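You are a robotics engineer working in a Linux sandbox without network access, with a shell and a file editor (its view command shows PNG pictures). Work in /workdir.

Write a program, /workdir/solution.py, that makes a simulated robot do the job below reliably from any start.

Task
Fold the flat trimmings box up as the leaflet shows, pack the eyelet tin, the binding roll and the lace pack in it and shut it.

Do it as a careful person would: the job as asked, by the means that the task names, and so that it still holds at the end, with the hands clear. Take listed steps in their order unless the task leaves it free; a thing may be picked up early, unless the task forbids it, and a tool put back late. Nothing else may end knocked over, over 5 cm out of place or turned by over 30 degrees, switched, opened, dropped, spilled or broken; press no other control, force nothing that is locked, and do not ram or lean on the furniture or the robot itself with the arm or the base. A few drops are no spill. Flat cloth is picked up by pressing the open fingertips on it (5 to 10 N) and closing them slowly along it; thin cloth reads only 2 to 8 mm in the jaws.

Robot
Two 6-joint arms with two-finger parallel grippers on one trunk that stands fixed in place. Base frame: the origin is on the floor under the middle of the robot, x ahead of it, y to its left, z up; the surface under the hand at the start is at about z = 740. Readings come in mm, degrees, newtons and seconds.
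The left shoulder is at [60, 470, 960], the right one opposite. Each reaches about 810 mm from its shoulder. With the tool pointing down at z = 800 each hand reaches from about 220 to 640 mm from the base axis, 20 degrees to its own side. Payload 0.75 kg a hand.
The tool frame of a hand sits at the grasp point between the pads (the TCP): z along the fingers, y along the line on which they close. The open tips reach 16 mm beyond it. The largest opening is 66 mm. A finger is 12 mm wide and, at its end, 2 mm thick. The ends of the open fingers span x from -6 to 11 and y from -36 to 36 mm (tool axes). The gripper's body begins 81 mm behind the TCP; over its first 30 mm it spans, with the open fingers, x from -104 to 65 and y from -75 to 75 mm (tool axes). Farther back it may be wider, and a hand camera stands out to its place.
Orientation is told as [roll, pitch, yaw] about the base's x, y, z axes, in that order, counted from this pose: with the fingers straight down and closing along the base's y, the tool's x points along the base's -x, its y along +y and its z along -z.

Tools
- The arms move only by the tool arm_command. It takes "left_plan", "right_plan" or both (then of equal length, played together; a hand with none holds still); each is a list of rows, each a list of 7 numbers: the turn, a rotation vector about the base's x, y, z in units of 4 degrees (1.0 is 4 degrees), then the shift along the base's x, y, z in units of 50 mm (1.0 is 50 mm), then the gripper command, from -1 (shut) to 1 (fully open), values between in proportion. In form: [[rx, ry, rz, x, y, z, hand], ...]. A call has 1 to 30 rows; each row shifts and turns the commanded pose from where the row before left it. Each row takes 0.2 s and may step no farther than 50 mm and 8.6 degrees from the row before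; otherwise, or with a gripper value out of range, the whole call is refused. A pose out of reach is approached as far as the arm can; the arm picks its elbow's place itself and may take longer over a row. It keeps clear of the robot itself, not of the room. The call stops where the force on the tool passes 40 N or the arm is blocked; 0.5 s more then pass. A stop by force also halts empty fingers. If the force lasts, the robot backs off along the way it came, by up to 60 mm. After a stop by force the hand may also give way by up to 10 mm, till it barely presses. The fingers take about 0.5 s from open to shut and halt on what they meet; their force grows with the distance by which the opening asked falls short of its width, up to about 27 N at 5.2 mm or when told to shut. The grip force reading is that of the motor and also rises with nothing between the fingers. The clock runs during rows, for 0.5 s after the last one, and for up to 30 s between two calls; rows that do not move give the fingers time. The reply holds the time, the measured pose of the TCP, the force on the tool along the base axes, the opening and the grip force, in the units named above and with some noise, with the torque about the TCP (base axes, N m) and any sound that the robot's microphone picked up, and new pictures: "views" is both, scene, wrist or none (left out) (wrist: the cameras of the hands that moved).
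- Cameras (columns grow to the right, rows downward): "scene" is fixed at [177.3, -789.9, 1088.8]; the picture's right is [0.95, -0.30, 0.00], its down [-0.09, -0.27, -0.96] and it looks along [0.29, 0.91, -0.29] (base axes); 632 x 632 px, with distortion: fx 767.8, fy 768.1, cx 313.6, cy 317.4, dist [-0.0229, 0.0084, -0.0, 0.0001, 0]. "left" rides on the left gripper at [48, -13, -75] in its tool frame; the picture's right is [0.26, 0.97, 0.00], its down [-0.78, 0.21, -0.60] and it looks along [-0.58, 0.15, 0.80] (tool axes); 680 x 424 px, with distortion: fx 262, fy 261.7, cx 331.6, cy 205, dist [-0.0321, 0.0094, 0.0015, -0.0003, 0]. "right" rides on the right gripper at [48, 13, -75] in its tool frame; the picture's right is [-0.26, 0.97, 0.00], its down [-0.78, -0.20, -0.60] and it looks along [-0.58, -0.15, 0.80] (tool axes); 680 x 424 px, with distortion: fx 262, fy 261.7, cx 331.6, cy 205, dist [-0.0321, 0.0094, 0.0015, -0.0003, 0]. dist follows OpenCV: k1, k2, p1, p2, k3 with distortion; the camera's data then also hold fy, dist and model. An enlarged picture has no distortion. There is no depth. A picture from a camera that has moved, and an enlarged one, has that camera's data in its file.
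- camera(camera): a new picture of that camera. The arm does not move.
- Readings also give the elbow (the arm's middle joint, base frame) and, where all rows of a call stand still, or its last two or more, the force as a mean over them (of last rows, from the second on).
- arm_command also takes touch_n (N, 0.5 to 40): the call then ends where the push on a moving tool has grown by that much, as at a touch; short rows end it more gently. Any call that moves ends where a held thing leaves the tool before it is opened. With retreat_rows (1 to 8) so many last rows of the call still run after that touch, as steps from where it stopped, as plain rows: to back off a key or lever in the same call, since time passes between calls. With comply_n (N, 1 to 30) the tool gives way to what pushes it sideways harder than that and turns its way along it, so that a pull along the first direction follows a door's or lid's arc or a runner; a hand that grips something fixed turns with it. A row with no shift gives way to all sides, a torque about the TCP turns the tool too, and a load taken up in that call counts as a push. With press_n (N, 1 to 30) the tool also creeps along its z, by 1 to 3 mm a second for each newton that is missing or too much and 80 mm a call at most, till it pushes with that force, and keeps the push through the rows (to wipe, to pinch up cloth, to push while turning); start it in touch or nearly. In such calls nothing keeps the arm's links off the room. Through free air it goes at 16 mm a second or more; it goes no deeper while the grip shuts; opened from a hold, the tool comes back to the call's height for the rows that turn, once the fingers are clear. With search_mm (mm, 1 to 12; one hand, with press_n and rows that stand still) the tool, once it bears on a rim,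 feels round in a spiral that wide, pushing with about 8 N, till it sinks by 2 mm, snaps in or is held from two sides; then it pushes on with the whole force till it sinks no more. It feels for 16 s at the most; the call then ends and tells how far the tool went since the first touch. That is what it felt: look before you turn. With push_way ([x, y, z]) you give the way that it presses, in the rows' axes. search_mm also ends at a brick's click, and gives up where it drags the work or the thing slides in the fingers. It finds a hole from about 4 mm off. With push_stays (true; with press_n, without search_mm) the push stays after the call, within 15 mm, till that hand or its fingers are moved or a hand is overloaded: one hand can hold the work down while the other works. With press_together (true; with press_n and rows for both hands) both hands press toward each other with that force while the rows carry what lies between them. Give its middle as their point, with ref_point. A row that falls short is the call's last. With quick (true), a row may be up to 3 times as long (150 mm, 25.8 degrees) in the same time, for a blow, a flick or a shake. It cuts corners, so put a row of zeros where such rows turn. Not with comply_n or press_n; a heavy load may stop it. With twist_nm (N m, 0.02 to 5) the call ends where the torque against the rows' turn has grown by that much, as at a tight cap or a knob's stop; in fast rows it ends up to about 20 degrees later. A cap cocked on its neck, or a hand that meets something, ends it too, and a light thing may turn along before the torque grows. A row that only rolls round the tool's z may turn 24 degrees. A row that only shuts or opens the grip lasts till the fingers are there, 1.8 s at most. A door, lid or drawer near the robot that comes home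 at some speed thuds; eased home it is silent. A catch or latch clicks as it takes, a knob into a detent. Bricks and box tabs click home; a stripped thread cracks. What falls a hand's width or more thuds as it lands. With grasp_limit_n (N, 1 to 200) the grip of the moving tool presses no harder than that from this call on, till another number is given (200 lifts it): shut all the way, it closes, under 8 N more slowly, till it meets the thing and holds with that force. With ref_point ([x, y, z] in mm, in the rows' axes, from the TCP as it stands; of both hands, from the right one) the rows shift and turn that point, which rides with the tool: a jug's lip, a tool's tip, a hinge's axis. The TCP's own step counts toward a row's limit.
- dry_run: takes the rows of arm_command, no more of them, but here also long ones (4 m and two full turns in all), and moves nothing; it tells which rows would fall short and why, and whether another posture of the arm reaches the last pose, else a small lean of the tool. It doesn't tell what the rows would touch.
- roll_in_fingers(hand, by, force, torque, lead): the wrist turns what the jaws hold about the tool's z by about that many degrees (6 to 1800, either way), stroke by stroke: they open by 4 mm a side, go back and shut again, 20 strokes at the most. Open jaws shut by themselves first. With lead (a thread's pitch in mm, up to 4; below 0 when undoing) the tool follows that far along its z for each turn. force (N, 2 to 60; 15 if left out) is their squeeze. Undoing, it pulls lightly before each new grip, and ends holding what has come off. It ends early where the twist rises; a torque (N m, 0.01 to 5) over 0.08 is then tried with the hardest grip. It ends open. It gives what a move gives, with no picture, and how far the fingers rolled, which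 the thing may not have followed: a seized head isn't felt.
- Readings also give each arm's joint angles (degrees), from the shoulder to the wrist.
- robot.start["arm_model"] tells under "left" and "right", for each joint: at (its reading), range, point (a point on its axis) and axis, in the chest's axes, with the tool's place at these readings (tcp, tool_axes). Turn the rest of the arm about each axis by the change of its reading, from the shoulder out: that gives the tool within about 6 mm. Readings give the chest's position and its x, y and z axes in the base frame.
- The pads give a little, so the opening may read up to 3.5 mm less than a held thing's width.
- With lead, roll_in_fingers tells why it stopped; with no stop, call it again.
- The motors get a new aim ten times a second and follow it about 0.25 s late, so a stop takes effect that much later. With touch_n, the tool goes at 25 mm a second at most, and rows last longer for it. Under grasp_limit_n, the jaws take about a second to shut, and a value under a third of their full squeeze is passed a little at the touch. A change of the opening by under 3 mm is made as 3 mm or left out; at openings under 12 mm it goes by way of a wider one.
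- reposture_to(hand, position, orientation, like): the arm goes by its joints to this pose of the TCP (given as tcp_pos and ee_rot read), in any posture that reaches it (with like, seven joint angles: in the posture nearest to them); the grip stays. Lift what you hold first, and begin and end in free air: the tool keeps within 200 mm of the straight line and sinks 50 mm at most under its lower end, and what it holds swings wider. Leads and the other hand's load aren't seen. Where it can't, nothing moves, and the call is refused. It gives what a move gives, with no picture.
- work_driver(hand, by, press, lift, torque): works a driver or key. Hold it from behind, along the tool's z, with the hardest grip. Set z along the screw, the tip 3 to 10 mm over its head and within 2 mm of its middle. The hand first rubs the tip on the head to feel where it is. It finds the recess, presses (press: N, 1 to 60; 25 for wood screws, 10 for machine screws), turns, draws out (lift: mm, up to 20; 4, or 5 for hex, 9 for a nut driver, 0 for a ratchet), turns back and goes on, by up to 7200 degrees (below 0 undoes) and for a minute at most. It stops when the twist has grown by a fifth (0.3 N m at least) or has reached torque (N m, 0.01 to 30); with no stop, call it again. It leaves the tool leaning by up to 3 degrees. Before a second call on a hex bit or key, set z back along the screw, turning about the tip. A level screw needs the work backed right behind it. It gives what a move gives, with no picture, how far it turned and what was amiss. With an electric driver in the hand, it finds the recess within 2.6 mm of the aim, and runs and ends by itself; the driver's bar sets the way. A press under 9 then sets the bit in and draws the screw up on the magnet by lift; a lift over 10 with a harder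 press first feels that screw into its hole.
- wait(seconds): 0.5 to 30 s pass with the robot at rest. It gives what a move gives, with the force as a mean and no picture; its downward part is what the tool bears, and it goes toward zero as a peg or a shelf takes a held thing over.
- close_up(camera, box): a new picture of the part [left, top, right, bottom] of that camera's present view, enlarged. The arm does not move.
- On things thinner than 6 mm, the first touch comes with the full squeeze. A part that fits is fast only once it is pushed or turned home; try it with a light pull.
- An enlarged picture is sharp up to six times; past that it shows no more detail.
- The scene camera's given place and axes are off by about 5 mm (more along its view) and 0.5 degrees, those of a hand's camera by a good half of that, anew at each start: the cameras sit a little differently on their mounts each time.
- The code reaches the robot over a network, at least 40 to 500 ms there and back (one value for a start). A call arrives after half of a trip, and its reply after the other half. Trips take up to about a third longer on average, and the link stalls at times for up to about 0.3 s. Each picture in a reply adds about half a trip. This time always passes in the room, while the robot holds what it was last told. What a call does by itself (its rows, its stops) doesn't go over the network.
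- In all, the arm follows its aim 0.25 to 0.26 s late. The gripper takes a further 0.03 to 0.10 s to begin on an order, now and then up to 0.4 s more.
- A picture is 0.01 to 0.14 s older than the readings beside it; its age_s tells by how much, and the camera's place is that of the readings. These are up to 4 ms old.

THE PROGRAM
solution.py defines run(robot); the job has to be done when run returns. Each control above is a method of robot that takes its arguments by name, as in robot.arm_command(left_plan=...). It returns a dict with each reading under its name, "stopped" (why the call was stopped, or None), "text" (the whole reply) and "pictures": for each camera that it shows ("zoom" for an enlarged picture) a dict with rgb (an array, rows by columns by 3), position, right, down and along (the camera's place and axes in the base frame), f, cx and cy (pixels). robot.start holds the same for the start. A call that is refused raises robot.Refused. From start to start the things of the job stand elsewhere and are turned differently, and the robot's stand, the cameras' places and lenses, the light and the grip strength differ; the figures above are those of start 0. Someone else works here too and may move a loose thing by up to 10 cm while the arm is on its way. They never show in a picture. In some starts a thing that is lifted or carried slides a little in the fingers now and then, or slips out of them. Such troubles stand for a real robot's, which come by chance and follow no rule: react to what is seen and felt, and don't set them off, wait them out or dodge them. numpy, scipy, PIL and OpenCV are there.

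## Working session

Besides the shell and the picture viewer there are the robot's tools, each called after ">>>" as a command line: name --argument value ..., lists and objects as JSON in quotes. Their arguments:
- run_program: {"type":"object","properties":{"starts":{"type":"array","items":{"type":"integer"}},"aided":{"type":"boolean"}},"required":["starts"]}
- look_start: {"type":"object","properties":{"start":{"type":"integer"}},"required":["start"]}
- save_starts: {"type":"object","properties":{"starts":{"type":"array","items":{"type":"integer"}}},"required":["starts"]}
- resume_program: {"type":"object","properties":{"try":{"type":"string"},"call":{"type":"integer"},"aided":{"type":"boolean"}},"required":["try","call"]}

Start 0 reads:
time_s: 0.0
left_tcp_pos: [383.2, 301.1, 970.4]
left_ee_rot: [0.3, 0.8, -0.1]
left_wrist_force: [0.1, -0.3, 0.4]
left_torque: [-0.01, 0.02, 0.0]
left_finger_gap: 66.0
left_gripper_force: 0.0
left_joint angles: [27.6, 4.0, 0.0, 102.5, 0.1, 74.4, 27.4]
left_elbow: [131.0, 433.0, 1255.0]
right_tcp_pos: [346.8, -62.5, 1008.9]
right_ee_rot: [-0.8, 0.6, 0.3]
right_wrist_force: [0.2, -0.3, 0.0]
right_torque: [0.07, -0.02, -0.04]
right_finger_gap: 66.0
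right_gripper_force: 0.2
right_joint angles: [54.8, 30.2, 0.0, 56.1, 0.0, 94.7, 54.5]
right_elbow: [177.1, -304.9, 1189.2]
chest position: [-0.2, -0.1, 960.2]
chest axes: [[1.0, 0.0, 0.0], [0.0, 1.0, 0.0], [0.0, 0.0, 1.0]]
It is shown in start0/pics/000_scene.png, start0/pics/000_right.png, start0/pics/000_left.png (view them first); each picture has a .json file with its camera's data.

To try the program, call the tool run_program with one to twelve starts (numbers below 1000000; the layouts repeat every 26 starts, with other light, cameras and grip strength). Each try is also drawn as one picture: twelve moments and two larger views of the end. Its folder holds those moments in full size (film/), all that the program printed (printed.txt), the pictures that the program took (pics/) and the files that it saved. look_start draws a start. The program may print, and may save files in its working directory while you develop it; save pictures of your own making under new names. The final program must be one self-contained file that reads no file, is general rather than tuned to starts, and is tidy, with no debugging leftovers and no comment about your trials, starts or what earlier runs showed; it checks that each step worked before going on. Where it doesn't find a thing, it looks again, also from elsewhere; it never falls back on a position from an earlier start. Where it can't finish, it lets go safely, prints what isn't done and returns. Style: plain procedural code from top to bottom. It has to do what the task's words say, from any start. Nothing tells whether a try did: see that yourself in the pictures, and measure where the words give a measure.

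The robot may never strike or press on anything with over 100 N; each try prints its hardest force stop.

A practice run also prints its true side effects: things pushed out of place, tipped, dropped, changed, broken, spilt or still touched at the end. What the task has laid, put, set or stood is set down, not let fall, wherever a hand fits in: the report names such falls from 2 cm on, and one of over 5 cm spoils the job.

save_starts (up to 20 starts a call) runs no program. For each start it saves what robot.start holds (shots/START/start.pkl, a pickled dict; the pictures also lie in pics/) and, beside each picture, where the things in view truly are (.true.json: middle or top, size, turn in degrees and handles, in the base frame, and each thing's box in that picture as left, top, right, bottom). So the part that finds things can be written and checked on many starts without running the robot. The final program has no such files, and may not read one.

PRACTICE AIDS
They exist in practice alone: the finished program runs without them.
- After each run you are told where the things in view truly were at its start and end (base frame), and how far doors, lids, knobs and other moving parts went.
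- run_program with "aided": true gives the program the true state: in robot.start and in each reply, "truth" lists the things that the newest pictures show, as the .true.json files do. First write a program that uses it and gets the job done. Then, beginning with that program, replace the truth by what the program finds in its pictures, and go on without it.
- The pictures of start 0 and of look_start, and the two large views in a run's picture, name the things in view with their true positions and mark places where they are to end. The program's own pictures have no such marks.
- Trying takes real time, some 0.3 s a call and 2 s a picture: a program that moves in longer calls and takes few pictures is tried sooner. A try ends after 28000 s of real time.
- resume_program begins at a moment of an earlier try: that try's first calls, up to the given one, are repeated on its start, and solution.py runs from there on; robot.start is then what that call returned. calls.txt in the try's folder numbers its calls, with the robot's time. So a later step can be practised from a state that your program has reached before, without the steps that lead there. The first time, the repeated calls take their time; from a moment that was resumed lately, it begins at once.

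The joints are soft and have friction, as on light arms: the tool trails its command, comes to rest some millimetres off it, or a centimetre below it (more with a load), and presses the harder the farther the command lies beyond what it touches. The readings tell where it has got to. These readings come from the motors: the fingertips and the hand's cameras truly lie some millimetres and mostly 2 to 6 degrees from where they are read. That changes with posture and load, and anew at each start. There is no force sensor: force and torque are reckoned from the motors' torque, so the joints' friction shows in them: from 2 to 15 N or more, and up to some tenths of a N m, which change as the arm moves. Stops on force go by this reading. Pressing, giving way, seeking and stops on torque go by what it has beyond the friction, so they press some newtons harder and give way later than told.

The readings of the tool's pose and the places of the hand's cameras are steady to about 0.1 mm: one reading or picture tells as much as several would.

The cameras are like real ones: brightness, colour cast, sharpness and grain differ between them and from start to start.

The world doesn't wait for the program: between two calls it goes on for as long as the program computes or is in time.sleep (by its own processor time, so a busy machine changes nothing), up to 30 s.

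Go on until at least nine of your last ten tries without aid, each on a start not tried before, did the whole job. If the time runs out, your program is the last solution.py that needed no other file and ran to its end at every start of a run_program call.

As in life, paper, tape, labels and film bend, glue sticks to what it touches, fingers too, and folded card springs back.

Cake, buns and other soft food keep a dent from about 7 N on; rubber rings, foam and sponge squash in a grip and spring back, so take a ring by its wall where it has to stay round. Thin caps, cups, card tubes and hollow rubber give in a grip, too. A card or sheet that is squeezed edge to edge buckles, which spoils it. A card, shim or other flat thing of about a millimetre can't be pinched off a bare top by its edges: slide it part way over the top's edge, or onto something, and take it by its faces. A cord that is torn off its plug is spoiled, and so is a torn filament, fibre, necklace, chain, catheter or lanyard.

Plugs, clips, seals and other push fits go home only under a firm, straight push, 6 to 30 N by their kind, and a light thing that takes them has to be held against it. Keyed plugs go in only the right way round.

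```bash
cd /workdir; ls -laR . | head -50; for f in start0/pics/*.json; do echo $f; cat $f; echo; done; nproc; free -g; python3 -V
```

```text
.:
total 16
drwxr-xr-x  4 agent agent 4096 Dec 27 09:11 .
drwxr-xr-x 22 root  root  4096 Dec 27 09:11 ..
drwxr-xr-x  2 agent agent 4096 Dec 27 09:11 pics
drwxr-xr-x  3 agent agent 4096 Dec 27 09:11 start0

./pics:
total 8
drwxr-xr-x 2 agent agent 4096 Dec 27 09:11 .
drwxr-xr-x 4 agent agent 4096 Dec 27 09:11 ..

./start0:
total 12
drwxr-xr-x 3 agent agent 4096 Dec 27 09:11 .
drwxr-xr-x 4 agent agent 4096 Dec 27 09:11 ..
drwxr-xr-x 2 agent agent 4096 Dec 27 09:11 pics

./start0/pics:
total 1288
drwxr-xr-x 2 agent agent   4096 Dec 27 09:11 .
drwxr-xr-x 3 agent agent   4096 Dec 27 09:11 ..
-rw-r--r-- 1 agent agent    274 Jan  1  1970 000_left.json
-rw-r--r-- 1 agent agent 420804 Jan  1  1970 000_left.png
-rw-r--r-- 1 agent agent    274 Jan  1  1970 000_right.json
-rw-r--r-- 1 agent agent 385972 Jan  1  1970 000_right.png
-rw-r--r-- 1 agent agent    273 Jan  1  1970 000_scene.json
-rw-r--r-- 1 agent agent 486420 Jan  1  1970 000_scene.png
start0/pics/000_left.json
{"position": [335.5, 288.3, 1045.6], "right": [-0.2551, 0.9669, 0.0089], "down": [0.7841, 0.2015, 0.587], "along": [0.5658, 0.1567, -0.8095], "f": 262.0, "cx": 331.6, "cy": 205.0, "fy": 261.7, "dist": [-0.0321, 0.0094, 0.0015, -0.0003, 0], "model": "radial", "age_s": 0.044}
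start0/pics/000_right.json
{"position": [299.3, -48.9, 1083.3], "right": [0.2502, 0.968, -0.0172], "down": [0.783, -0.1919, 0.5916], "along": [0.5694, -0.1615, -0.806], "f": 262.0, "cx": 331.6, "cy": 205.0, "fy": 261.7, "dist": [-0.0321, 0.0094, 0.0015, -0.0003, 0], "model": "radial", "age_s": 0.036}
start0/pics/000_scene.json
{"position": [177.3, -789.9, 1088.8], "right": [0.9526, -0.3042, 0.0], "down": [-0.0871, -0.2728, -0.9581], "along": [0.2914, 0.9127, -0.2864], "f": 767.8, "cx": 313.6, "cy": 317.4, "fy": 768.1, "dist": [-0.0229, 0.0084, -0.0, 0.0001, 0], "model": "radial", "age_s": 0.044}
2
               total        used        free      shared  buff/cache   available
Mem:               3           0           3           0           0           3
Swap:              0           0           0
Python 3.13.15
```

View /workdir/start0/pics/000_scene.png

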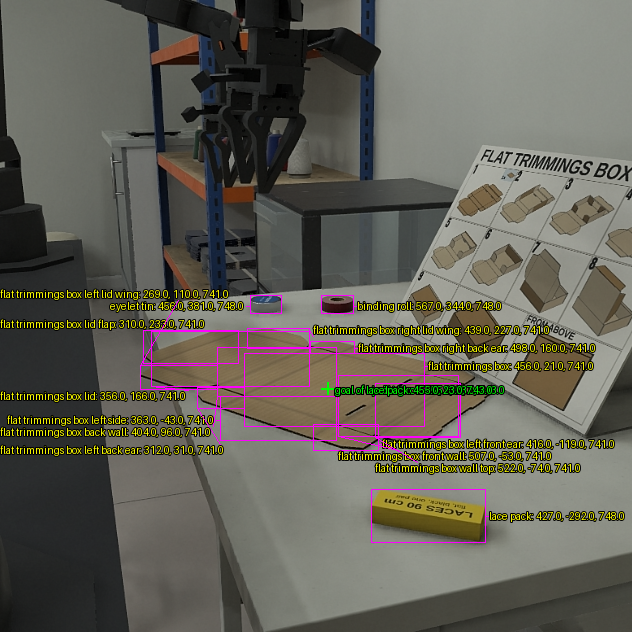

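View /workdir/start0/pics/000_right.png

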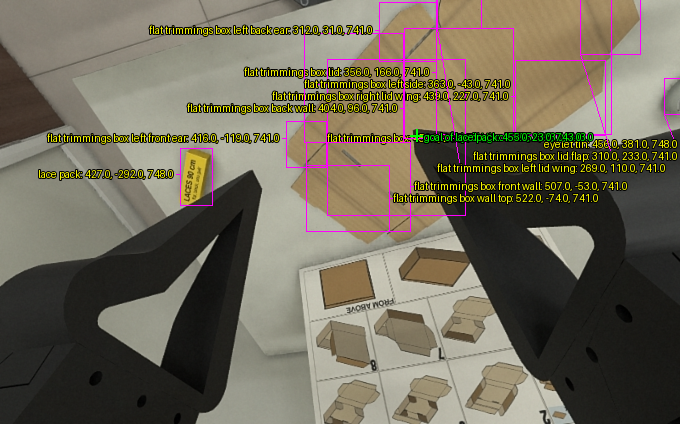

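View /workdir/start0/pics/000_left.png

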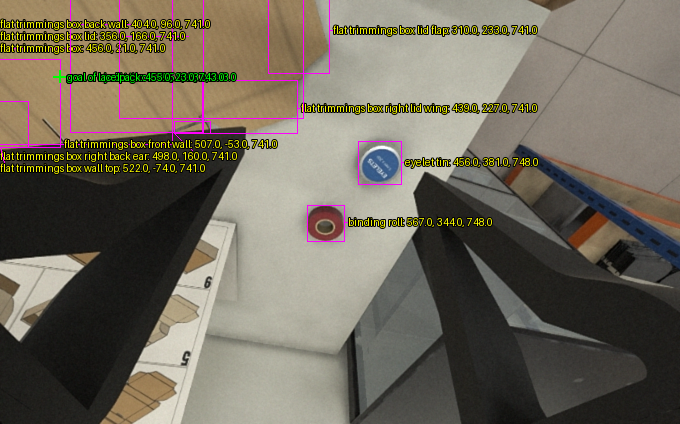

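>>> save_starts --starts '[0,1,2,3,4,5,6,7,8,9,10,11,12]'

```text
shots/0: start.pkl, pics/000_scene.true.json, pics/000_right.true.json, pics/000_left.true.json
shots/1: start.pkl, pics/000_scene.true.json, pics/000_right.true.json, pics/000_left.true.json
shots/2: start.pkl, pics/000_scene.true.json, pics/000_right.true.json, pics/000_left.true.json
shots/3: start.pkl, pics/000_scene.true.json, pics/000_right.true.json, pics/000_left.true.json
shots/4: start.pkl, pics/000_scene.true.json, pics/000_right.true.json, pics/000_left.true.json
shots/5: start.pkl, pics/000_scene.true.json, pics/000_right.true.json, pics/000_left.true.json
shots/6: start.pkl, pics/000_scene.true.json, pics/000_right.true.json, pics/000_left.true.json
shots/7: start.pkl, pics/000_scene.true.json, pics/000_right.true.json, pics/000_left.true.json
shots/8: start.pkl, pics/000_scene.true.json, pics/000_right.true.json, pics/000_left.true.json
shots/9: start.pkl, pics/000_scene.true.json, pics/000_right.true.json, pics/000_left.true.json
shots/10: start.pkl, pics/000_scene.true.json, pics/000_right.true.json, pics/000_left.true.json
shots/11: start.pkl, pics/000_scene.true.json, pics/000_right.true.json, pics/000_left.true.json
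shots/12: start.pkl, pics/000_scene.true.json, pics/000_right.true.json, pics/000_left.true.json
```

```bash
cd /workdir; cat > solution.py <<'EOF'
import numpy as np
from PIL import Image
def run(robot):
    print({k:v for k,v in robot.start.items() if k not in('pictures',)})
    print(dir(robot))
    for i,b in enumerate([[400,130,632,362],[400,260,632,450],[460,140,560,240],[540,150,632,242],[425,205,535,315],[510,220,632,330],[400,270,520,380],[490,310,620,440],[130,300,320,460],[300,310,490,470]]):
        r=robot.close_up(camera='scene',box=b)
        print(r['text'])
    r=robot.close_up(camera='right',box=[290,230,560,424])
    r=robot.close_up(camera='right',box=[280,0,560,250])
    r=robot.wait(seconds=0.5)
    print({k:v for k,v in r.items() if k not in('pictures',)})
EOF
```

```text
(no output)
```

>>> run_program --starts '[0]' --aided true

```text
start 0: the program ran to its end; ended at 10 s after 13 calls; force stops 0; side effects: none; picture: runs/002_start0/film.png
truly, at the start (base frame, mm): flat trimmings box middle [456.0, 21.0, 741.0], turned 35.0 degrees; eyelet tin middle [456.0, 381.0, 748.0], turned -119.0 degrees; flat trimmings box inside top [455.0, 23.0, 743.0], turned 35.0 degrees; binding roll middle [567.0, 344.0, 748.0], turned -175.0 degrees; lace pack middle [427.0, -292.0, 748.0], turned 143.0 degrees; flat trimmings box right lid wing middle [439.0, 227.0, 741.0], turned to 0.0 degrees (shut 90.0, open 0.0); flat trimmings box lid flap middle [310.0, 233.0, 741.0], turned to 0.0 degrees (shut 90.0, open 0.0); flat trimmings box lid middle [356.0, 166.0, 741.0], turned to -0.0 degrees (shut 90.0, open 0.0); flat trimmings box left side middle [363.0, -43.0, 741.0], turned to 0.0 degrees (shut 90.0, open 0.0);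 flat trimmings box left front ear middle [416.0, -119.0, 741.0], turned to -0.0 degrees (shut 90.0, open 0.0); flat trimmings box left back ear middle [312.0, 31.0, 741.0], turned to 0.0 degrees (shut 90.0, open 0.0); flat trimmings box right back ear middle [498.0, 160.0, 741.0], turned to 0.0 degrees (shut 90.0, open 0.0); flat trimmings box back wall middle [404.0, 96.0, 741.0], turned to -0.0 degrees (shut 90.0, open 0.0); flat trimmings box front wall middle [507.0, -53.0, 741.0], turned to -0.0 degrees (shut 90.0, open 0.0); flat trimmings box left lid wing middle [269.0, 110.0, 741.0], turned to 0.0 degrees (shut 90.0, open 0.0); flat trimmings box wall top middle [522.0, -74.0, 741.0], turned to -0.0 degrees (shut 90.0, open 0.0)
truly, at the end (base frame, mm): flat trimmings box middle [456.0, 21.0, 741.0], turned 35.0 degrees; eyelet tin middle [456.0, 381.0, 748.0], turned -119.0 degrees; flat trimmings box inside top [455.0, 23.0, 743.0], turned 35.0 degrees; binding roll middle [567.0, 344.0, 748.0], turned -175.0 degrees; lace pack middle [427.0, -292.0, 748.0], turned 143.0 degrees; flat trimmings box right lid wing middle [439.0, 227.0, 741.0], turned to 0.0 degrees (shut 90.0, open 0.0); flat trimmings box lid flap middle [310.0, 233.0, 741.0], turned to 0.0 degrees (shut 90.0, open 0.0); flat trimmings box lid middle [356.0, 166.0, 741.0], turned to -0.0 degrees (shut 90.0, open 0.0); flat trimmings box left side middle [363.0, -43.0, 741.0], turned to 0.0 degrees (shut 90.0, open 0.0); flat trimmings box left front ear middle [416.0, -119.0, 741.0], turned to -0.0 degrees (shut 90.0, open 0.0); flat trimmings box left back ear middle [312.0, 31.0, 741.0], turned to 0.0 degrees (shut 90.0, open 0.0); flat trimmings box right back ear middle [498.0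, 160.0, 741.0], turned to 0.0 degrees (shut 90.0, open 0.0); flat trimmings box back wall middle [404.0, 96.0, 741.0], turned to -0.0 degrees (shut 90.0, open 0.0); flat trimmings box front wall middle [507.0, -53.0, 741.0], turned to -0.0 degrees (shut 90.0, open 0.0); flat trimmings box left lid wing middle [269.0, 110.0, 741.0], turned to 0.0 degrees (shut 90.0, open 0.0); flat trimmings box wall top middle [522.0, -74.0, 741.0], turned to -0.0 degrees (shut 90.0, open 0.0)
truly, parts that move: flat trimmings box right lid wing turns from 90 (shut) to 0 (open) degrees: 0 at the start, 0 to 0 on the way, 0 at the end; flat trimmings box lid flap turns from 90 (shut) to 0 (open) degrees: 0 at the start, 0 to 0 on the way, 0 at the end; flat trimmings box lid turns from 90 (shut) to 0 (open) degrees: -0 at the start, -0 to -0 on the way, -0 at the end; flat trimmings box left side turns from 90 (shut) to 0 (open) degrees: 0 at the start, 0 to 0 on the way, 0 at the end; flat trimmings box left front ear turns from 90 (shut) to 0 (open) degrees: -0 at the start, -0 to -0 on the way, -0 at the end; flat trimmings box left back ear turns from 90 (shut) to 0 (open) degrees: 0 at the start, 0 to 0 on the way, 0 at the end; flat trimmings box right back ear turns from 90 (shut) to 0 (open) degrees: 0 at the start, 0 to 0 on the way, 0 at the end; flat trimmings box back wall turns from 90 (shut) to 0 (open) degrees: -0 at the start, -0 to -0 on the way, -0 at the end
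_top_z': [740.0, 756.0]}, {'name': 'lace pack', 'centre': [427.0, -292.0, 748.0], 'size': [90.0, 28.0, 17.0], 'yaw': 143.0, 'tilt': 0, 'foot_top_z': [740.0, 757.0]}, {'name': 'flat trimmings box right lid wing', 'centre': [439.0, 227.0, 741.0], 'handles': [[443.0, 241.0, 741.0]], 'moves': 'turns', 'axis': [0.57, -0.82, 0.0], 'pivot': [427.0, 216.0, 741.0], 'now': 0.0, 'shut_open': [90.0, 0.0]}, {'name': 'flat trimmings box lid flap', 'centre': [310.0, 233.0, 741.0], 'handles': [[304.0, 241.0, 741.0]], 'moves': 'turns', 'axis': [0.82, 0.57, 0.0], 'pivot': [319.0, 219.0, 741.0], 'now': 0.0, 'shut_open': [90.0, 0.0]}, {'name': 'flat trimmings box lid', 'centre': [356.0, 166.0, 741.0], 'moves': 'turns', 'axis': [0.82, 0.57, 0.0], 'pivot': [392.0, 113.0, 741.0], 'now': -0.0, 'shut_open': [90.0, 0.0]}, {'name': 'flat trimmings box left side', 'centre': [363.0, -43.0, 741.0], 'moves': 'turns', 'axis': [-0.57, 0.82, 0.0], 'pivot': [381.0, -31.0, 741.0], 'now': 0.0, 'shut_open': [90.0, 0.0]}, {'name': 'flat trimmings box left front ear', 'centre': [416.0, -119.0, 741.0], 'handles': [[435.0, -131.0, 741.0]], 'moves': 'turns', 'axis': [-0.82, -0.57, 0.0], 'pivot': [400.0, -97.0, 741.0], 'now': -0.0, 'shut_open': [90.0, 0.0]}, {'name': 'flat trimmings box left back ear', 'centre': [312.0, 31.0, 741.0], 'handles': [[309.0, 51.0, 741.0]], 'moves': 'turns', 'axis': [0.82, 0.57, 0.0], 'pivot': [325.0, 11.0, 741.0], 'now': 0.0, 'shut_open': [90.0, 0.0]}, {'name': 'flat trimmings box right back ear', 'centre': [498.0, 160.0, 741.0], 'handles': [[484.0, 172.0, 741.0]], 'moves': 'turns', 'axis': [0.82, 0.57, 0.0], 'pivot': [512.0, 140.0, 741.0], 'now': 0.0, 'shut_open': [90.0, 0.0]}, {'name': 'flat trimmings box back wall', 'centre': [404.0, 96.0, 741.0], 'moves': 'turns', 'axis': [0.82, 0.57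, 0.0], 'pivot': [417.0, 78.0, 741.0], 'now': -0.0, 'shut_open': [90.0, 0.0]}, {'name': 'flat trimmings box front wall', 'centre': [507.0, -53.0, 741.0], 'moves': 'turns', 'axis': [-0.82, -0.57, 0.0], 'pivot': [495.0, -36.0, 741.0], 'now': -0.0, 'shut_open': [90.0, 0.0]}, {'name': 'flat trimmings box left lid wing', 'centre': [269.0, 110.0, 741.0], 'handles': [[255.0, 112.0, 741.0]], 'moves': 'turns', 'axis': [-0.57, 0.82, 0.0], 'pivot': [284.0, 117.0, 741.0], 'now': 0.0, 'shut_open': [90.0, 0.0]}, {'name': 'flat trimmings box wall top', 'centre': [522.0, -74.0, 741.0], 'moves': 'turns', 'axis': [-0.82, -0.57, 0.0], 'pivot': [520.0, -71.0, 741.0], 'now': -0.0, 'shut_open': [90.0, 0.0]}]}
```

```bash
cd /workdir; ls -R runs | head -80; cat runs/002_start0/printed.txt | cut -c1-6000; cat runs/002_start0/calls.txt
```

```text
runs:
002_start0

runs/002_start0:
calls.txt
film
film.png
pics
printed.txt
solution.py

runs/002_start0/film:
00_0s.png
01_0s.png
02_0s.png
03_5s.png
04_5s.png
05_5s.png
06_5s.png
07_5s.png
08_5s.png
09_10s.png
10_10s.png
11_10s.png

runs/002_start0/pics:
000_left.json
000_left.png
000_right.json
000_right.png
000_scene.json
000_scene.png
001_zoom.json
001_zoom.png
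002_zoom.json
002_zoom.png
003_zoom.json
003_zoom.png
004_zoom.json
004_zoom.png
005_zoom.json
005_zoom.png
006_zoom.json
006_zoom.png
007_zoom.json
007_zoom.png
008_zoom.json
008_zoom.png
010_zoom.json
010_zoom.png
011_zoom.json
011_zoom.png
012_zoom.json
012_zoom.png
013_zoom.json
013_zoom.png
{'stopped': None, 'text': 'time_s: 0.0\nleft_tcp_pos: [383.2, 301.1, 970.4]\nleft_ee_rot: [0.3, 0.8, -0.1]\nleft_wrist_force: [0.1, -0.3, 0.4]\nleft_torque: [-0.01, 0.02, 0.0]\nleft_finger_gap: 66.0\nleft_gripper_force: 0.0\nleft_joint angles: [27.6, 4.0, 0.0, 102.5, 0.1, 74.4, 27.4]\nleft_elbow: [131.0, 433.0, 1255.0]\nright_tcp_pos: [346.8, -62.5, 1008.9]\nright_ee_rot: [-0.8, 0.6, 0.3]\nright_wrist_force: [0.2, -0.3, 0.0]\nright_torque: [0.07, -0.02, -0.04]\nright_finger_gap: 66.0\nright_gripper_force: 0.2\nright_joint angles: [54.8, 30.2, 0.0, 56.1, 0.0, 94.7, 54.5]\nright_elbow: [177.1, -304.9, 1189.2]\nchest position: [-0.2, -0.1, 960.2]\nchest axes: [[1.0, 0.0, 0.0], [0.0, 1.0, 0.0], [0.0, 0.0, 1.0]]', 'time_s': 0.0, 'left_tcp_pos': [383.2, 301.1, 970.4], 'left_ee_rot': [0.3, 0.8, -0.1], 'left_wrist_force': [0.1, -0.3, 0.4], 'left_torque': [-0.01, 0.02, 0.0], 'left_finger_gap': 66.0, 'left_gripper_force': 0.0, 'left_joint angles': [27.6, 4.0, 0.0, 102.5, 0.1, 74.4, 27.4], 'left_elbow': [131.0, 433.0, 1255.0], 'right_tcp_pos': [346.8, -62.5, 1008.9], 'right_ee_rot': [-0.8, 0.6, 0.3], 'right_wrist_force': [0.2, -0.3, 0.0], 'right_torque': [0.07, -0.02, -0.04], 'right_finger_gap': 66.0, 'right_gripper_force': 0.2, 'right_joint angles': [54.8, 30.2, 0.0, 56.1, 0.0, 94.7, 54.5], 'right_elbow': [177.1, -304.9, 1189.2], 'chest position': [-0.2, -0.1, 960.2], 'chest axes': [[1.0, 0.0, 0.0], [0.0, 1.0, 0.0], [0.0, 0.0, 1.0]], 'truth': [{'name': 'flat trimmings box', 'centre': [456.0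, 21.0, 741.0], 'size': [183.0, 138.0, 3.0], 'yaw': 35.0, 'tilt': 0, 'foot_top_z': [740.0, 743.0]}, {'name': 'eyelet tin', 'centre': [456.0, 381.0, 748.0], 'size': [51.0, 51.0, 17.0], 'yaw': -119.0, 'tilt': 0, 'foot_top_z': [740.0, 757.0]}, {'name': 'flat trimmings box inside', 'top': [455.0, 23.0, 743.0], 'size': [156.0, 101.0], 'yaw': 35.0}, {'name': 'binding roll', 'centre': [567.0, 344.0, 748.0], 'size': [52.0, 49.0, 16.0], 'yaw': -175.0, 'tilt': 0, 'foot_top_z': [740.0, 756.0]}, {'name': 'lace pack', 'centre': [427.0, -292.0, 748.0], 'size': [90.0, 28.0, 17.0], 'yaw': 143.0, 'tilt': 0, 'foot_top_z': [740.0, 757.0]}, {'name': 'flat trimmings box right lid wing', 'centre': [439.0, 227.0, 741.0], 'handles': [[443.0, 241.0, 741.0]], 'moves': 'turns', 'axis': [0.57, -0.82, 0.0], 'pivot': [427.0, 216.0, 741.0], 'now': 0.0, 'shut_open': [90.0, 0.0]}, {'name': 'flat trimmings box lid flap', 'centre': [310.0, 233.0, 741.0], 'handles': [[304.0, 241.0, 741.0]], 'moves': 'turns', 'axis': [0.82, 0.57, 0.0], 'pivot': [319.0, 219.0, 741.0], 'now': 0.0, 'shut_open': [90.0, 0.0]}, {'name': 'flat trimmings box lid', 'centre': [356.0, 166.0, 741.0], 'moves': 'turns', 'axis': [0.82, 0.57, 0.0], 'pivot': [392.0, 113.0, 741.0], 'now': -0.0, 'shut_open': [90.0, 0.0]}, {'name': 'flat trimmings box left side', 'centre': [363.0, -43.0, 741.0], 'moves': 'turns', 'axis': [-0.57, 0.82, 0.0], 'pivot': [381.0, -31.0, 741.0], 'now': 0.0, 'shut_open': [90.0, 0.0]}, {'name': 'flat trimmings box left front ear', 'centre': [416.0, -119.0, 741.0], 'handles': [[435.0, -131.0, 741.0]], 'moves': 'turns', 'axis': [-0.82, -0.57, 0.0], 'pivot': [400.0, -97.0, 741.0], 'now': -0.0, 'shut_open': [90.0, 0.0]}, {'name': 'flat trimmings box left back ear', 'centre': [312.0, 31.0, 741.0], 'handles': [[309.0, 51.0,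 741.0]], 'moves': 'turns', 'axis': [0.82, 0.57, 0.0], 'pivot': [325.0, 11.0, 741.0], 'now': 0.0, 'shut_open': [90.0, 0.0]}, {'name': 'flat trimmings box right back ear', 'centre': [498.0, 160.0, 741.0], 'handles': [[484.0, 172.0, 741.0]], 'moves': 'turns', 'axis': [0.82, 0.57, 0.0], 'pivot': [512.0, 140.0, 741.0], 'now': 0.0, 'shut_open': [90.0, 0.0]}, {'name': 'flat trimmings box back wall', 'centre': [404.0, 96.0, 741.0], 'moves': 'turns', 'axis': [0.82, 0.57, 0.0], 'pivot': [417.0, 78.0, 741.0], 'now': -0.0, 'shut_open': [90.0, 0.0]}, {'name': 'flat trimmings box front wall', 'centre': [507.0, -53.0, 741.0], 'moves': 'turns', 'axis': [-0.82, -0.57, 0.0], 'pivot': [495.0, -36.0, 741.0], 'now': -0.0, 'shut_open': [90.0, 0.0]}, {'name': 'flat trimmings box left lid wing', 'centre': [269.0, 110.0, 741.0], 'handles': [[255.0, 112.0, 741.0]], 'moves': 'turns', 'axis': [-0.57, 0.82, 0.0], 'pivot': [284.0, 117.0, 741.0], 'now': 0.0, 'shut_open': [90.0, 0.0]}, {'name': 'flat trimmings box wall top', 'centre': [522.0, -74.0, 741.0], 'moves': 'turns', 'axis': [-0.82, -0.57, 0.0], 'pivot': [520.0, -71.0, 741.0], 'now': -0.0, 'shut_open': [90.0, 0.0]}], 'arm_model': {'left': {'at': [27.57, 3.99, 0.0, 102.47, 0.1, 74.45, 27.44], 'range': [[-175.0, 175.0], [-104.0, 70.0], [0.0, 0.0], [2.0, 178.0], [-175.0, 175.0], [-105.0, 126.0], [-175.0, 175.0]], 'point': [[60.0, 470.0, -48.0], [60.0, 470.0, 0.0], [60.0, 470.0, 0.0], [131.2, 432.8, 295.1], [301.2, 344.1, 238.4], [386.2, 299.7, 210.1], [384.7, 300.3, 105.4]], 'axis': [[0.0, 0.0, -1.0], [0.4628, 0.8865, 0.0], [0.0, 0.0, 0.0], [0.4628, 0.8865, 0.0], [-0.8501, 0.4438, 0.2834], [0.4624, 0.8867, -0.0016], [0.0148, -0.0059, 0.9999]], 'slides': [False, False, False, False, False, False, False], 'tcp': [383.3, 300.9, 10.4], 'tool_axes': [[-0.9999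, 0.0009, 0.014], [0.001, 1.0, 0.0059], [-0.014, 0.0059, -0.9999]]}, 'right': {'at': [54.84, 30.22, 0.0, 56.11, 0.04, 94.72, 54.47], 'range': [[-175.0, 175.0], [-104.0, 70.0], [0.0, 0.0], [2.0, 178.0], [-175.0, 175.0], [-105.0, 126.0], [-175.0, 175.0]], 'point': [[60.0, -470.0, -48.1], [60.0, -470.0, 0.0], [60.0, -470.0, 0.0], [176.6, -304.5, 229.3], [291.5, -141.3, 242.1], [349.0, -59.8, 248.5], [347.9, -61.3, 143.8]], 'axis': [[0.0, 0.0, 1.0], [-0.8175, 0.5759, 0.0], [0.0, 0.0, 0.0], [-0.8175, 0.5759, 0.0], [0.5747, 0.8158, 0.0641], [-0.8175, 0.5759, 0.0007], [-0.0111, -0.0145, -0.9998]], 'slides': [False, False, False, False, False, False, False], 'tcp': [346.9, -62.6, 48.8], 'tool_axes': [[-0.9999, -0.0056, 0.0104], [-0.0057, 0.9999, -0.0144], [-0.0103, -0.0145, -0.9998]]}}}
['Refused', '__class__', '__delattr__', '__dict__', '__dir__', '__doc__', '__eq__', '__firstlineno__', '__format__', '__ge__', '__getattr__', '__getattribute__', '__getstate__', '__gt__', '__hash__', '__init__', '__init_subclass__', '__le__', '__lt__', '__module__', '__ne__', '__new__', '__reduce__', '__reduce_ex__', '__repr__', '__setattr__', '__sizeof__', '__static_attributes__', '__str__', '__subclasshook__', '__weakref__', '_answer', '_n', 'start']
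2.71 times; it has an f, cx and cy of its own
2.71 times; it has an f, cx and cy of its own
6.28 times; it has an f, cx and cy of its own
6.80 times; it has an f, cx and cy of its own
5.72 times; it has an f, cx and cy of its own
5.14 times; it has an f, cx and cy of its own
5.25 times; it has an f, cx and cy of its own
4.82 times; it has an f, cx and cy of its own
3.32 times; it has an f, cx and cy of its own
3.32 times; it has an f, cx and cy of its own
{'stopped': None, 'text': 'time_s: 9.4\nleft_tcp_pos: [383.3, 301.4, 970.4]\nleft_ee_rot: [0.4, 0.8, -0.1]\nleft_wrist_force: [-0.2, 0.0, 0.0]\nleft_mean force: [0.2, -0.19, -0.04]\nleft_torque: [-0.07, 0.01, 0.05]\nleft_finger_gap: 66.0\nleft_gripper_force: 0.1\nleft_joint angles: [27.6, 4.0, 0.0, 102.5, 0.0, 74.5, 27.4]\nleft_elbow: [131.0, 433.0, 1255.0]\nright_tcp_pos: [347.2, -62.9, 1009.6]\nright_ee_rot: [-1.0, 0.5, 0.3]\nright_wrist_force: [-3.2, -5.4, -2.8]\nright_mean force: [-3.51, -5.04, -2.51]\nright_torque: [0.19, -0.04, 0.04]\nright_finger_gap: 66.0\nright_gripper_force: 0.1\nright_joint angles: [54.9, 30.3, 0.0, 55.9, -0.1, 95.0, 54.5]\nright_elbow: [177.0, -304.0, 1189.0]\nchest position: [-0.2, -0.1, 960.2]\nchest axes: [[1.0, 0.0, 0.0], [0.0, 1.0, 0.0], [0.0, 0.0, 1.0]]', 'time_s': 9.4, 'left_tcp_pos': [383.3, 301.4, 970.4], 'left_ee_rot': [0.4, 0.8, -0.1], 'left_wrist_force': [-0.2, 0.0, 0.0], 'left_mean force': [0.2, -0.19, -0.04], 'left_torque': [-0.07, 0.01, 0.05], 'left_finger_gap': 66.0, 'left_gripper_force': 0.1, 'left_joint angles': [27.6, 4.0, 0.0, 102.5, 0.0, 74.5, 27.4], 'left_elbow': [131.0, 433.0, 1255.0], 'right_tcp_pos': [347.2, -62.9, 1009.6], 'right_ee_rot': [-1.0, 0.5, 0.3], 'right_wrist_force': [-3.2, -5.4, -2.8], 'right_mean force': [-3.51, -5.04, -2.51], 'right_torque': [0.19, -0.04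, 0.04], 'right_finger_gap': 66.0, 'right_gripper_force': 0.1, 'right_joint angles': [54.9, 30.3, 0.0, 55.9, -0.1, 95.0, 54.5], 'right_elbow': [177.0, -304.0, 1189.0], 'chest position': [-0.2, -0.1, 960.2], 'chest axes': [[1.0, 0.0, 0.0], [0.0, 1.0, 0.0], [0.0, 0.0, 1.0]], 'truth': [{'name': 'flat trimmings box', 'centre': [456.0, 21.0, 741.0], 'size': [183.0, 138.0, 3.0], 'yaw': 35.0, 'tilt': 0, 'foot_top_z': [740.0, 743.0]}, {'name': 'eyelet tin', 'centre': [456.0, 381.0, 748.0], 'size': [51.0, 51.0, 17.0], 'yaw': -119.0, 'tilt': 0, 'foot_top_z': [740.0, 757.0]}, {'name': 'flat trimmings box inside', 'top': [455.0, 23.0, 743.0], 'size': [156.0, 101.0], 'yaw': 35.0}, {'name': 'binding roll', 'centre': [567.0, 344.0, 748.0], 'size': [52.0, 49.0, 16.0], 'yaw': -175.0, 'tilt': 0, 'foot_top_z': [740.0, 756.0]}, {'name': 'lace pack', 'centre': [427.0, -292.0, 748.0], 'size': [90.0, 28.0, 17.0], 'yaw': 143.0, 'tilt': 0, 'foot_top_z': [740.0, 757.0]}, {'name': 'flat trimmings box right lid wing', 'centre': [439.0, 227.0, 741.0], 'handles': [[443.0, 241.0, 741.0]], 'moves': 'turns', 'axis': [0.57, -0.82, 0.0], 'pivot': [427.0, 216.0, 741.0], 'now': 0.0, 'shut_open': [90.0, 0.0]}, {'name': 'flat trimmings box lid flap', 'centre': [310.0, 233.0, 741.0], 'handles': [[304.0, 241.0, 741.0]], 'moves': 'turns', 'axis': [0.82, 0.57, 0.0], 'pivot': [319.0, 219.0, 741.0], 'now': 0.0, 'shut_open': [90.0, 0.0]}, {'name': 'flat trimmings box lid', 'centre': [356.0, 166.0, 741.0], 'moves': 'turns', 'axis': [0.82, 0.57, 0.0], 'pivot': [392.0, 113.0, 741.0], 'now': -0.0, 'shut_open': [90.0, 0.0]}, {'name': 'flat trimmings box left side', 'centre': [363.0, -43.0, 741.0], 'moves': 'turns', 'axis': [-0.57, 0.82, 0.0], 'pivot': [381.0, -31.0, 741.0], 'now': 0.0, 'shut_open': [90.0, 0.0]}, {'name':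 'flat trimmings box left front ear', 'centre': [416.0, -119.0, 741.0], 'handles': [[435.0, -131.0, 741.0]], 'moves': 'turns', 'axis': [-0.82, -0.57, 0.0], 'pivot': [400.0, -97.0, 741.0], 'now': -0.0, 'shut_open': [90.0, 0.0]}, {'name': 'flat trimmings box left back ear', 'centre': [312.0, 31.0, 741.0], 'handles': [[309.0, 51.0, 741.0]], 'moves': 'turns', 'axis': [0.82, 0.57, 0.0], 'pivot': [325.0, 11.0, 741.0], 'now': 0.0, 'shut_open': [90.0, 0.0]}, {'name': 'flat trimmings box right back ear', 'centre': [498.0, 160.0, 741.0], 'handles': [[484.0, 172.0, 741.0]], 'moves': 'turns', 'axis': [0.82, 0.57, 0.0], 'pivot': [512.0, 140.0, 741.0], 'now': 0.0, 'shut_open': [90.0, 0.0]}, {'name': 'flat trimmings box back wall', 'centre': [404.0, 96.0, 741.0], 'moves': 'turns', 'axis': [0.82, 0.57, 0.0], 'pivot': [417.0, 78.0, 741.0], 'now': -0.0, 'shut_open': [90.0, 0.0]}, {'name': 'flat trimmings box front wall', 'centre': [507.0, -53.0, 741.0], 'moves': 'turns', 'axis': [-0.82, -0.57, 0.0], 'pivot': [495.0, -36.0, 741.0], 'now': -0.0, 'shut_open': [90.0, 0.0]}, {'name': 'flat trimmings box left lid wing', 'centre': [269.0, 110.0, 741.0], 'handles': [[255.0, 112.0, 741.0]], 'moves': 'turns', 'axis': [-0.57, 0.82, 0.0], 'pivot': [284.0, 117.0, 741.0], 'now': 0.0, 'shut_open': [90.0, 0.0]}, {'name': 'flat trimmings box wall top', 'centre': [522.0, -74.0, 741.0], 'moves': 'turns', 'axis': [-0.82, -0.57, 0.0], 'pivot': [520.0, -71.0, 741.0], 'now': -0.0, 'shut_open': [90.0, 0.0]}]}
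1 0.3 s close_up
2 0.9 s close_up
3 1.6 s close_up
4 2.3 s close_up
5 3.0 s close_up
6 3.6 s close_up
7 4.3 s close_up
8 5.0 s close_up
9 5.7 s close_up
10 6.4 s close_up
11 7.0 s close_up
12 7.7 s close_up
13 9.4 s wait
```

>>> save_starts --starts '[13,14,15]'

```text
shots/13: start.pkl, pics/000_scene.true.json, pics/000_right.true.json, pics/000_left.true.json
shots/14: start.pkl, pics/000_scene.true.json, pics/000_right.true.json, pics/000_left.true.json
shots/15: start.pkl, pics/000_scene.true.json, pics/000_right.true.json, pics/000_left.true.json
```

View /workdir/runs/002_start0/pics/001_zoom.png

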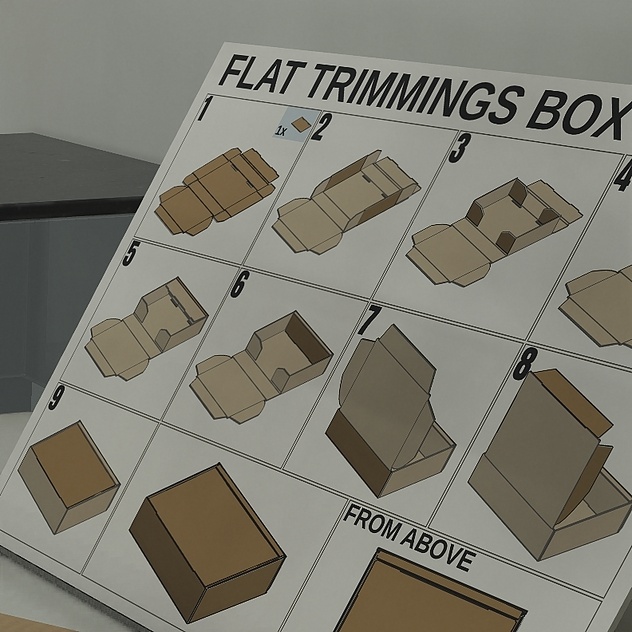

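View /workdir/runs/002_start0/pics/013_zoom.png

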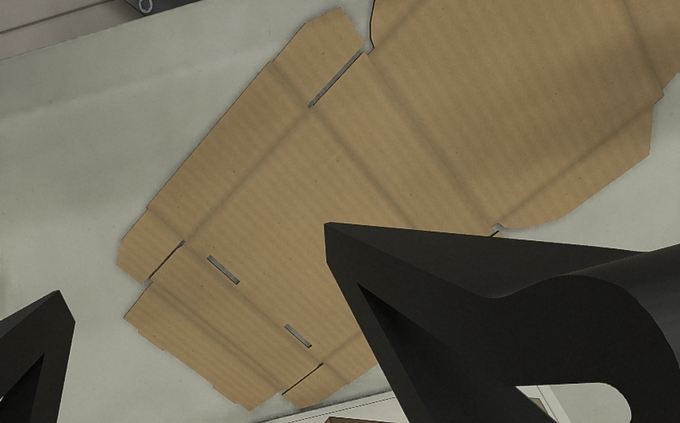

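View /workdir/runs/002_start0/pics/012_zoom.png

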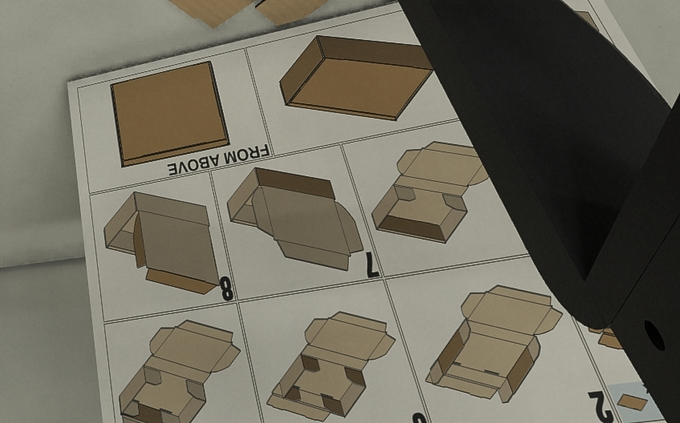

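```bash
cd /workdir; mkdir -p tmp; python3 -c "
from PIL import Image
ims=[Image.open(f'shots/{i}/pics/000_scene.png').resize((474,474)) for i in range(16)]
W=Image.new('RGB',(474*4,474*4))
for i,m in enumerate(ims): W.paste(m,(i%4*474,i//4*474))
W.save('tmp/sc.png')
"
python3 - <<'EOF'
import pickle,json
for i in range(16):
    d={}
    for c in ('scene','left','right'):
        t=json.load(open(f'/workdir/shots/{i}/pics/000_{c}.true.json'))
        if i==0 and c=='scene': print(str(t)[:1200])
        for x in (t if isinstance(t,list) else t['things']): d[x['name']]=x
    print(i,[(k[-8:],v.get('centre',v.get('top')),v.get('size'),v.get('yaw')) for k,v in d.items() if 'moves' not in v])
EOF
```

```text
{'time_s': 0.0, 'things': [{'name': 'flat trimmings box', 'centre': [456.0, 21.0, 741.0], 'size': [183.0, 138.0, 3.0], 'yaw': 35.0, 'tilt': 0, 'foot_top_z': [740.0, 743.0], 'box': [244, 353, 424, 426]}, {'name': 'eyelet tin', 'centre': [456.0, 381.0, 748.0], 'size': [51.0, 51.0, 17.0], 'yaw': -119.0, 'tilt': 0, 'foot_top_z': [740.0, 757.0], 'box': [250, 295, 281, 313]}, {'name': 'flat trimmings box inside', 'top': [455.0, 23.0, 743.0], 'size': [156.0, 101.0], 'yaw': 35.0}, {'name': 'binding roll', 'centre': [567.0, 344.0, 748.0], 'size': [52.0, 49.0, 16.0], 'yaw': -175.0, 'tilt': 0, 'foot_top_z': [740.0, 756.0], 'box': [321, 295, 353, 313]}, {'name': 'lace pack', 'centre': [427.0, -292.0, 748.0], 'size': [90.0, 28.0, 17.0], 'yaw': 143.0, 'tilt': 0, 'foot_top_z': [740.0, 757.0], 'box': [371, 489, 485, 542]}, {'name': 'flat trimmings box right lid wing', 'centre': [439.0, 227.0, 741.0], 'handles': [[443.0, 241.0, 741.0]], 'moves': 'turns', 'axis': [0.57, -0.82, 0.0], 'pivot': [427.0, 216.0, 741.0], 'now': 0.0, 'shut_open': [90.0, 0.0], 'box': [247, 328, 309, 348]}, {'name':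 'flat trimmings box lid flap', 'centre': [310.0, 233.0, 741.0], 'handles': [[304.0, 241.0, 741.0]], 'moves': 't
0 [('ings box', [456.0, 21.0, 741.0], [183.0, 138.0, 3.0], 35.0), ('elet tin', [456.0, 381.0, 748.0], [51.0, 51.0, 17.0], -119.0), ('x inside', [455.0, 23.0, 743.0], [156.0, 101.0], 35.0), ('ing roll', [567.0, 344.0, 748.0], [52.0, 49.0, 16.0], -175.0), ('ace pack', [427.0, -292.0, 748.0], [90.0, 28.0, 17.0], 143.0)]
1 [('ings box', [468.0, 48.0, 741.0], [183.0, 138.0, 3.0], -175.0), ('elet tin', [398.0, 343.0, 748.0], [51.0, 51.0, 17.0], -143.0), ('x inside', [468.0, 47.0, 743.0], [156.0, 101.0], -175.0), ('ing roll', [467.0, 263.0, 748.0], [52.0, 49.0, 16.0], -171.0), ('ace pack', [529.0, -277.0, 748.0], [90.0, 28.0, 17.0], 28.0)]
2 [('ings box', [368.0, 9.0, 741.0], [183.0, 138.0, 3.0], 159.0), ('elet tin', [617.0, 252.0, 748.0], [51.0, 51.0, 17.0], -89.0), ('x inside', [368.0, 7.0, 743.0], [156.0, 101.0], 159.0), ('ing roll', [412.0, 291.0, 748.0], [52.0, 49.0, 16.0], 39.0), ('ace pack', [406.0, -317.0, 748.0], [90.0, 28.0, 17.0], -149.0)]
3 [('ings box', [426.0, -73.0, 741.0], [183.0, 138.0, 3.0], 7.0), ('elet tin', [518.0, 302.0, 748.0], [51.0, 51.0, 17.0], -46.0), ('x inside', [426.0, -71.0, 743.0], [156.0, 101.0], 7.0), ('ing roll', [367.0, 329.0, 748.0], [52.0, 49.0, 16.0], -154.0), ('ace pack', [424.0, -354.0, 748.0], [90.0, 28.0, 17.0], -29.0)]
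4 [('ings box', [416.0, 110.0, 741.0], [183.0, 138.0, 3.0], -150.0), ('elet tin', [353.0, 347.0, 748.0], [51.0, 51.0, 17.0], -18.0), ('x inside', [417.0, 109.0, 743.0], [156.0, 101.0], -150.0), ('ing roll', [553.0, 292.0, 748.0], [52.0, 49.0, 16.0], -115.0), ('ace pack', [410.0, -364.0, 748.0], [90.0, 28.0, 17.0], -176.0)]
5 [('ings box', [447.0, 36.0, 741.0], [183.0, 138.0, 3.0], -164.0), ('elet tin', [424.0, 238.0, 748.0], [51.0, 51.0, 17.0], 51.0), ('x inside', [447.0, 34.0, 743.0], [156.0, 101.0], -164.0), ('ing roll', [542.0, 286.0, 748.0], [52.0, 49.0, 16.0], 19.0), ('ace pack', [494.0, -308.0, 748.0], [90.0, 28.0, 17.0], 47.0)]
6 [('ings box', [407.0, 105.0, 741.0], [183.0, 138.0, 3.0], 176.0), ('elet tin', [625.0, 258.0, 748.0], [51.0, 51.0, 17.0], -170.0), ('x inside', [407.0, 103.0, 743.0], [156.0, 101.0], 176.0), ('ing roll', [557.0, 379.0, 748.0], [52.0, 49.0, 16.0], -10.0), ('ace pack', [448.0, -272.0, 748.0], [90.0, 28.0, 17.0], -165.0)]
7 [('ings box', [485.0, -57.0, 741.0], [183.0, 138.0, 3.0], 17.0), ('elet tin', [415.0, 290.0, 748.0], [51.0, 51.0, 17.0], -12.0), ('x inside', [485.0, -55.0, 743.0], [156.0, 101.0], 17.0), ('ing roll', [636.0, 310.0, 748.0], [52.0, 49.0, 16.0], -97.0), ('ace pack', [358.0, -322.0, 748.0], [90.0, 28.0, 17.0], 177.0)]
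8 [('ings box', [448.0, 152.0, 741.0], [183.0, 138.0, 3.0], -176.0), ('elet tin', [513.0, 417.0, 748.0], [51.0, 51.0, 17.0], 45.0), ('x inside', [448.0, 151.0, 743.0], [156.0, 101.0], -176.0), ('ing roll', [417.0, 370.0, 748.0], [52.0, 49.0, 16.0], 169.0), ('ace pack', [659.0, -201.0, 748.0], [90.0, 28.0, 17.0], 55.0)]
9 [('ings box', [427.0, 142.0, 741.0], [183.0, 138.0, 3.0], 179.0), ('elet tin', [509.0, 352.0, 748.0], [51.0, 51.0, 17.0], 152.0), ('x inside', [427.0, 140.0, 743.0], [156.0, 101.0], 179.0), ('ing roll', [628.0, 211.0, 748.0], [52.0, 49.0, 16.0], 14.0), ('ace pack', [460.0, -325.0, 748.0], [90.0, 28.0, 17.0], -2.0)]
10 [('ings box', [420.0, 31.0, 741.0], [183.0, 138.0, 3.0], -166.0), ('elet tin', [458.0, 246.0, 748.0], [51.0, 51.0, 17.0], 118.0), ('x inside', [420.0, 29.0, 743.0], [156.0, 101.0], -166.0), ('ing roll', [609.0, 140.0, 748.0], [52.0, 49.0, 16.0], -27.0), ('ace pack', [509.0, -344.0, 748.0], [90.0, 28.0, 17.0], 142.0)]
11 [('ings box', [432.0, -6.0, 741.0], [183.0, 138.0, 3.0], -155.0), ('elet tin', [339.0, 248.0, 748.0], [51.0, 51.0, 17.0], -1.0), ('x inside', [433.0, -8.0, 743.0], [156.0, 101.0], -155.0), ('ing roll', [578.0, 341.0, 748.0], [52.0, 49.0, 16.0], -50.0), ('ace pack', [563.0, -360.0, 748.0], [90.0, 28.0, 17.0], -56.0)]
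12 [('ings box', [473.0, -41.0, 741.0], [183.0, 138.0, 3.0], 16.0), ('elet tin', [585.0, 226.0, 748.0], [51.0, 51.0, 17.0], 68.0), ('x inside', [472.0, -40.0, 743.0], [156.0, 101.0], 16.0), ('ing roll', [534.0, 325.0, 748.0], [52.0, 49.0, 16.0], -151.0), ('ace pack', [640.0, -329.0, 748.0], [90.0, 28.0, 17.0], 112.0)]
13 [('ings box', [369.0, -16.0, 741.0], [183.0, 138.0, 3.0], -34.0), ('elet tin', [531.0, 287.0, 748.0], [51.0, 51.0, 17.0], 35.0), ('x inside', [370.0, -14.0, 743.0], [156.0, 101.0], -34.0), ('ing roll', [290.0, 377.0, 748.0], [52.0, 49.0, 16.0], -54.0), ('ace pack', [440.0, -303.0, 748.0], [90.0, 28.0, 17.0], 158.0)]
14 [('ings box', [480.0, -144.0, 741.0], [183.0, 138.0, 3.0], 19.0), ('elet tin', [595.0, 287.0, 748.0], [51.0, 51.0, 17.0], -75.0), ('x inside', [479.0, -143.0, 743.0], [156.0, 101.0], 19.0), ('ing roll', [502.0, 170.0, 748.0], [52.0, 49.0, 16.0], -160.0), ('ace pack', [572.0, -345.0, 748.0], [90.0, 28.0, 17.0], -153.0)]
15 [('ings box', [474.0, -16.0, 741.0], [183.0, 138.0, 3.0], -10.0), ('elet tin', [379.0, 342.0, 748.0], [51.0, 51.0, 17.0], -113.0), ('x inside', [475.0, -15.0, 743.0], [156.0, 101.0], -10.0), ('ing roll', [629.0, 287.0, 748.0], [52.0, 49.0, 16.0], 77.0), ('ace pack', [426.0, -299.0, 748.0], [90.0, 28.0, 17.0], 54.0)]
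```

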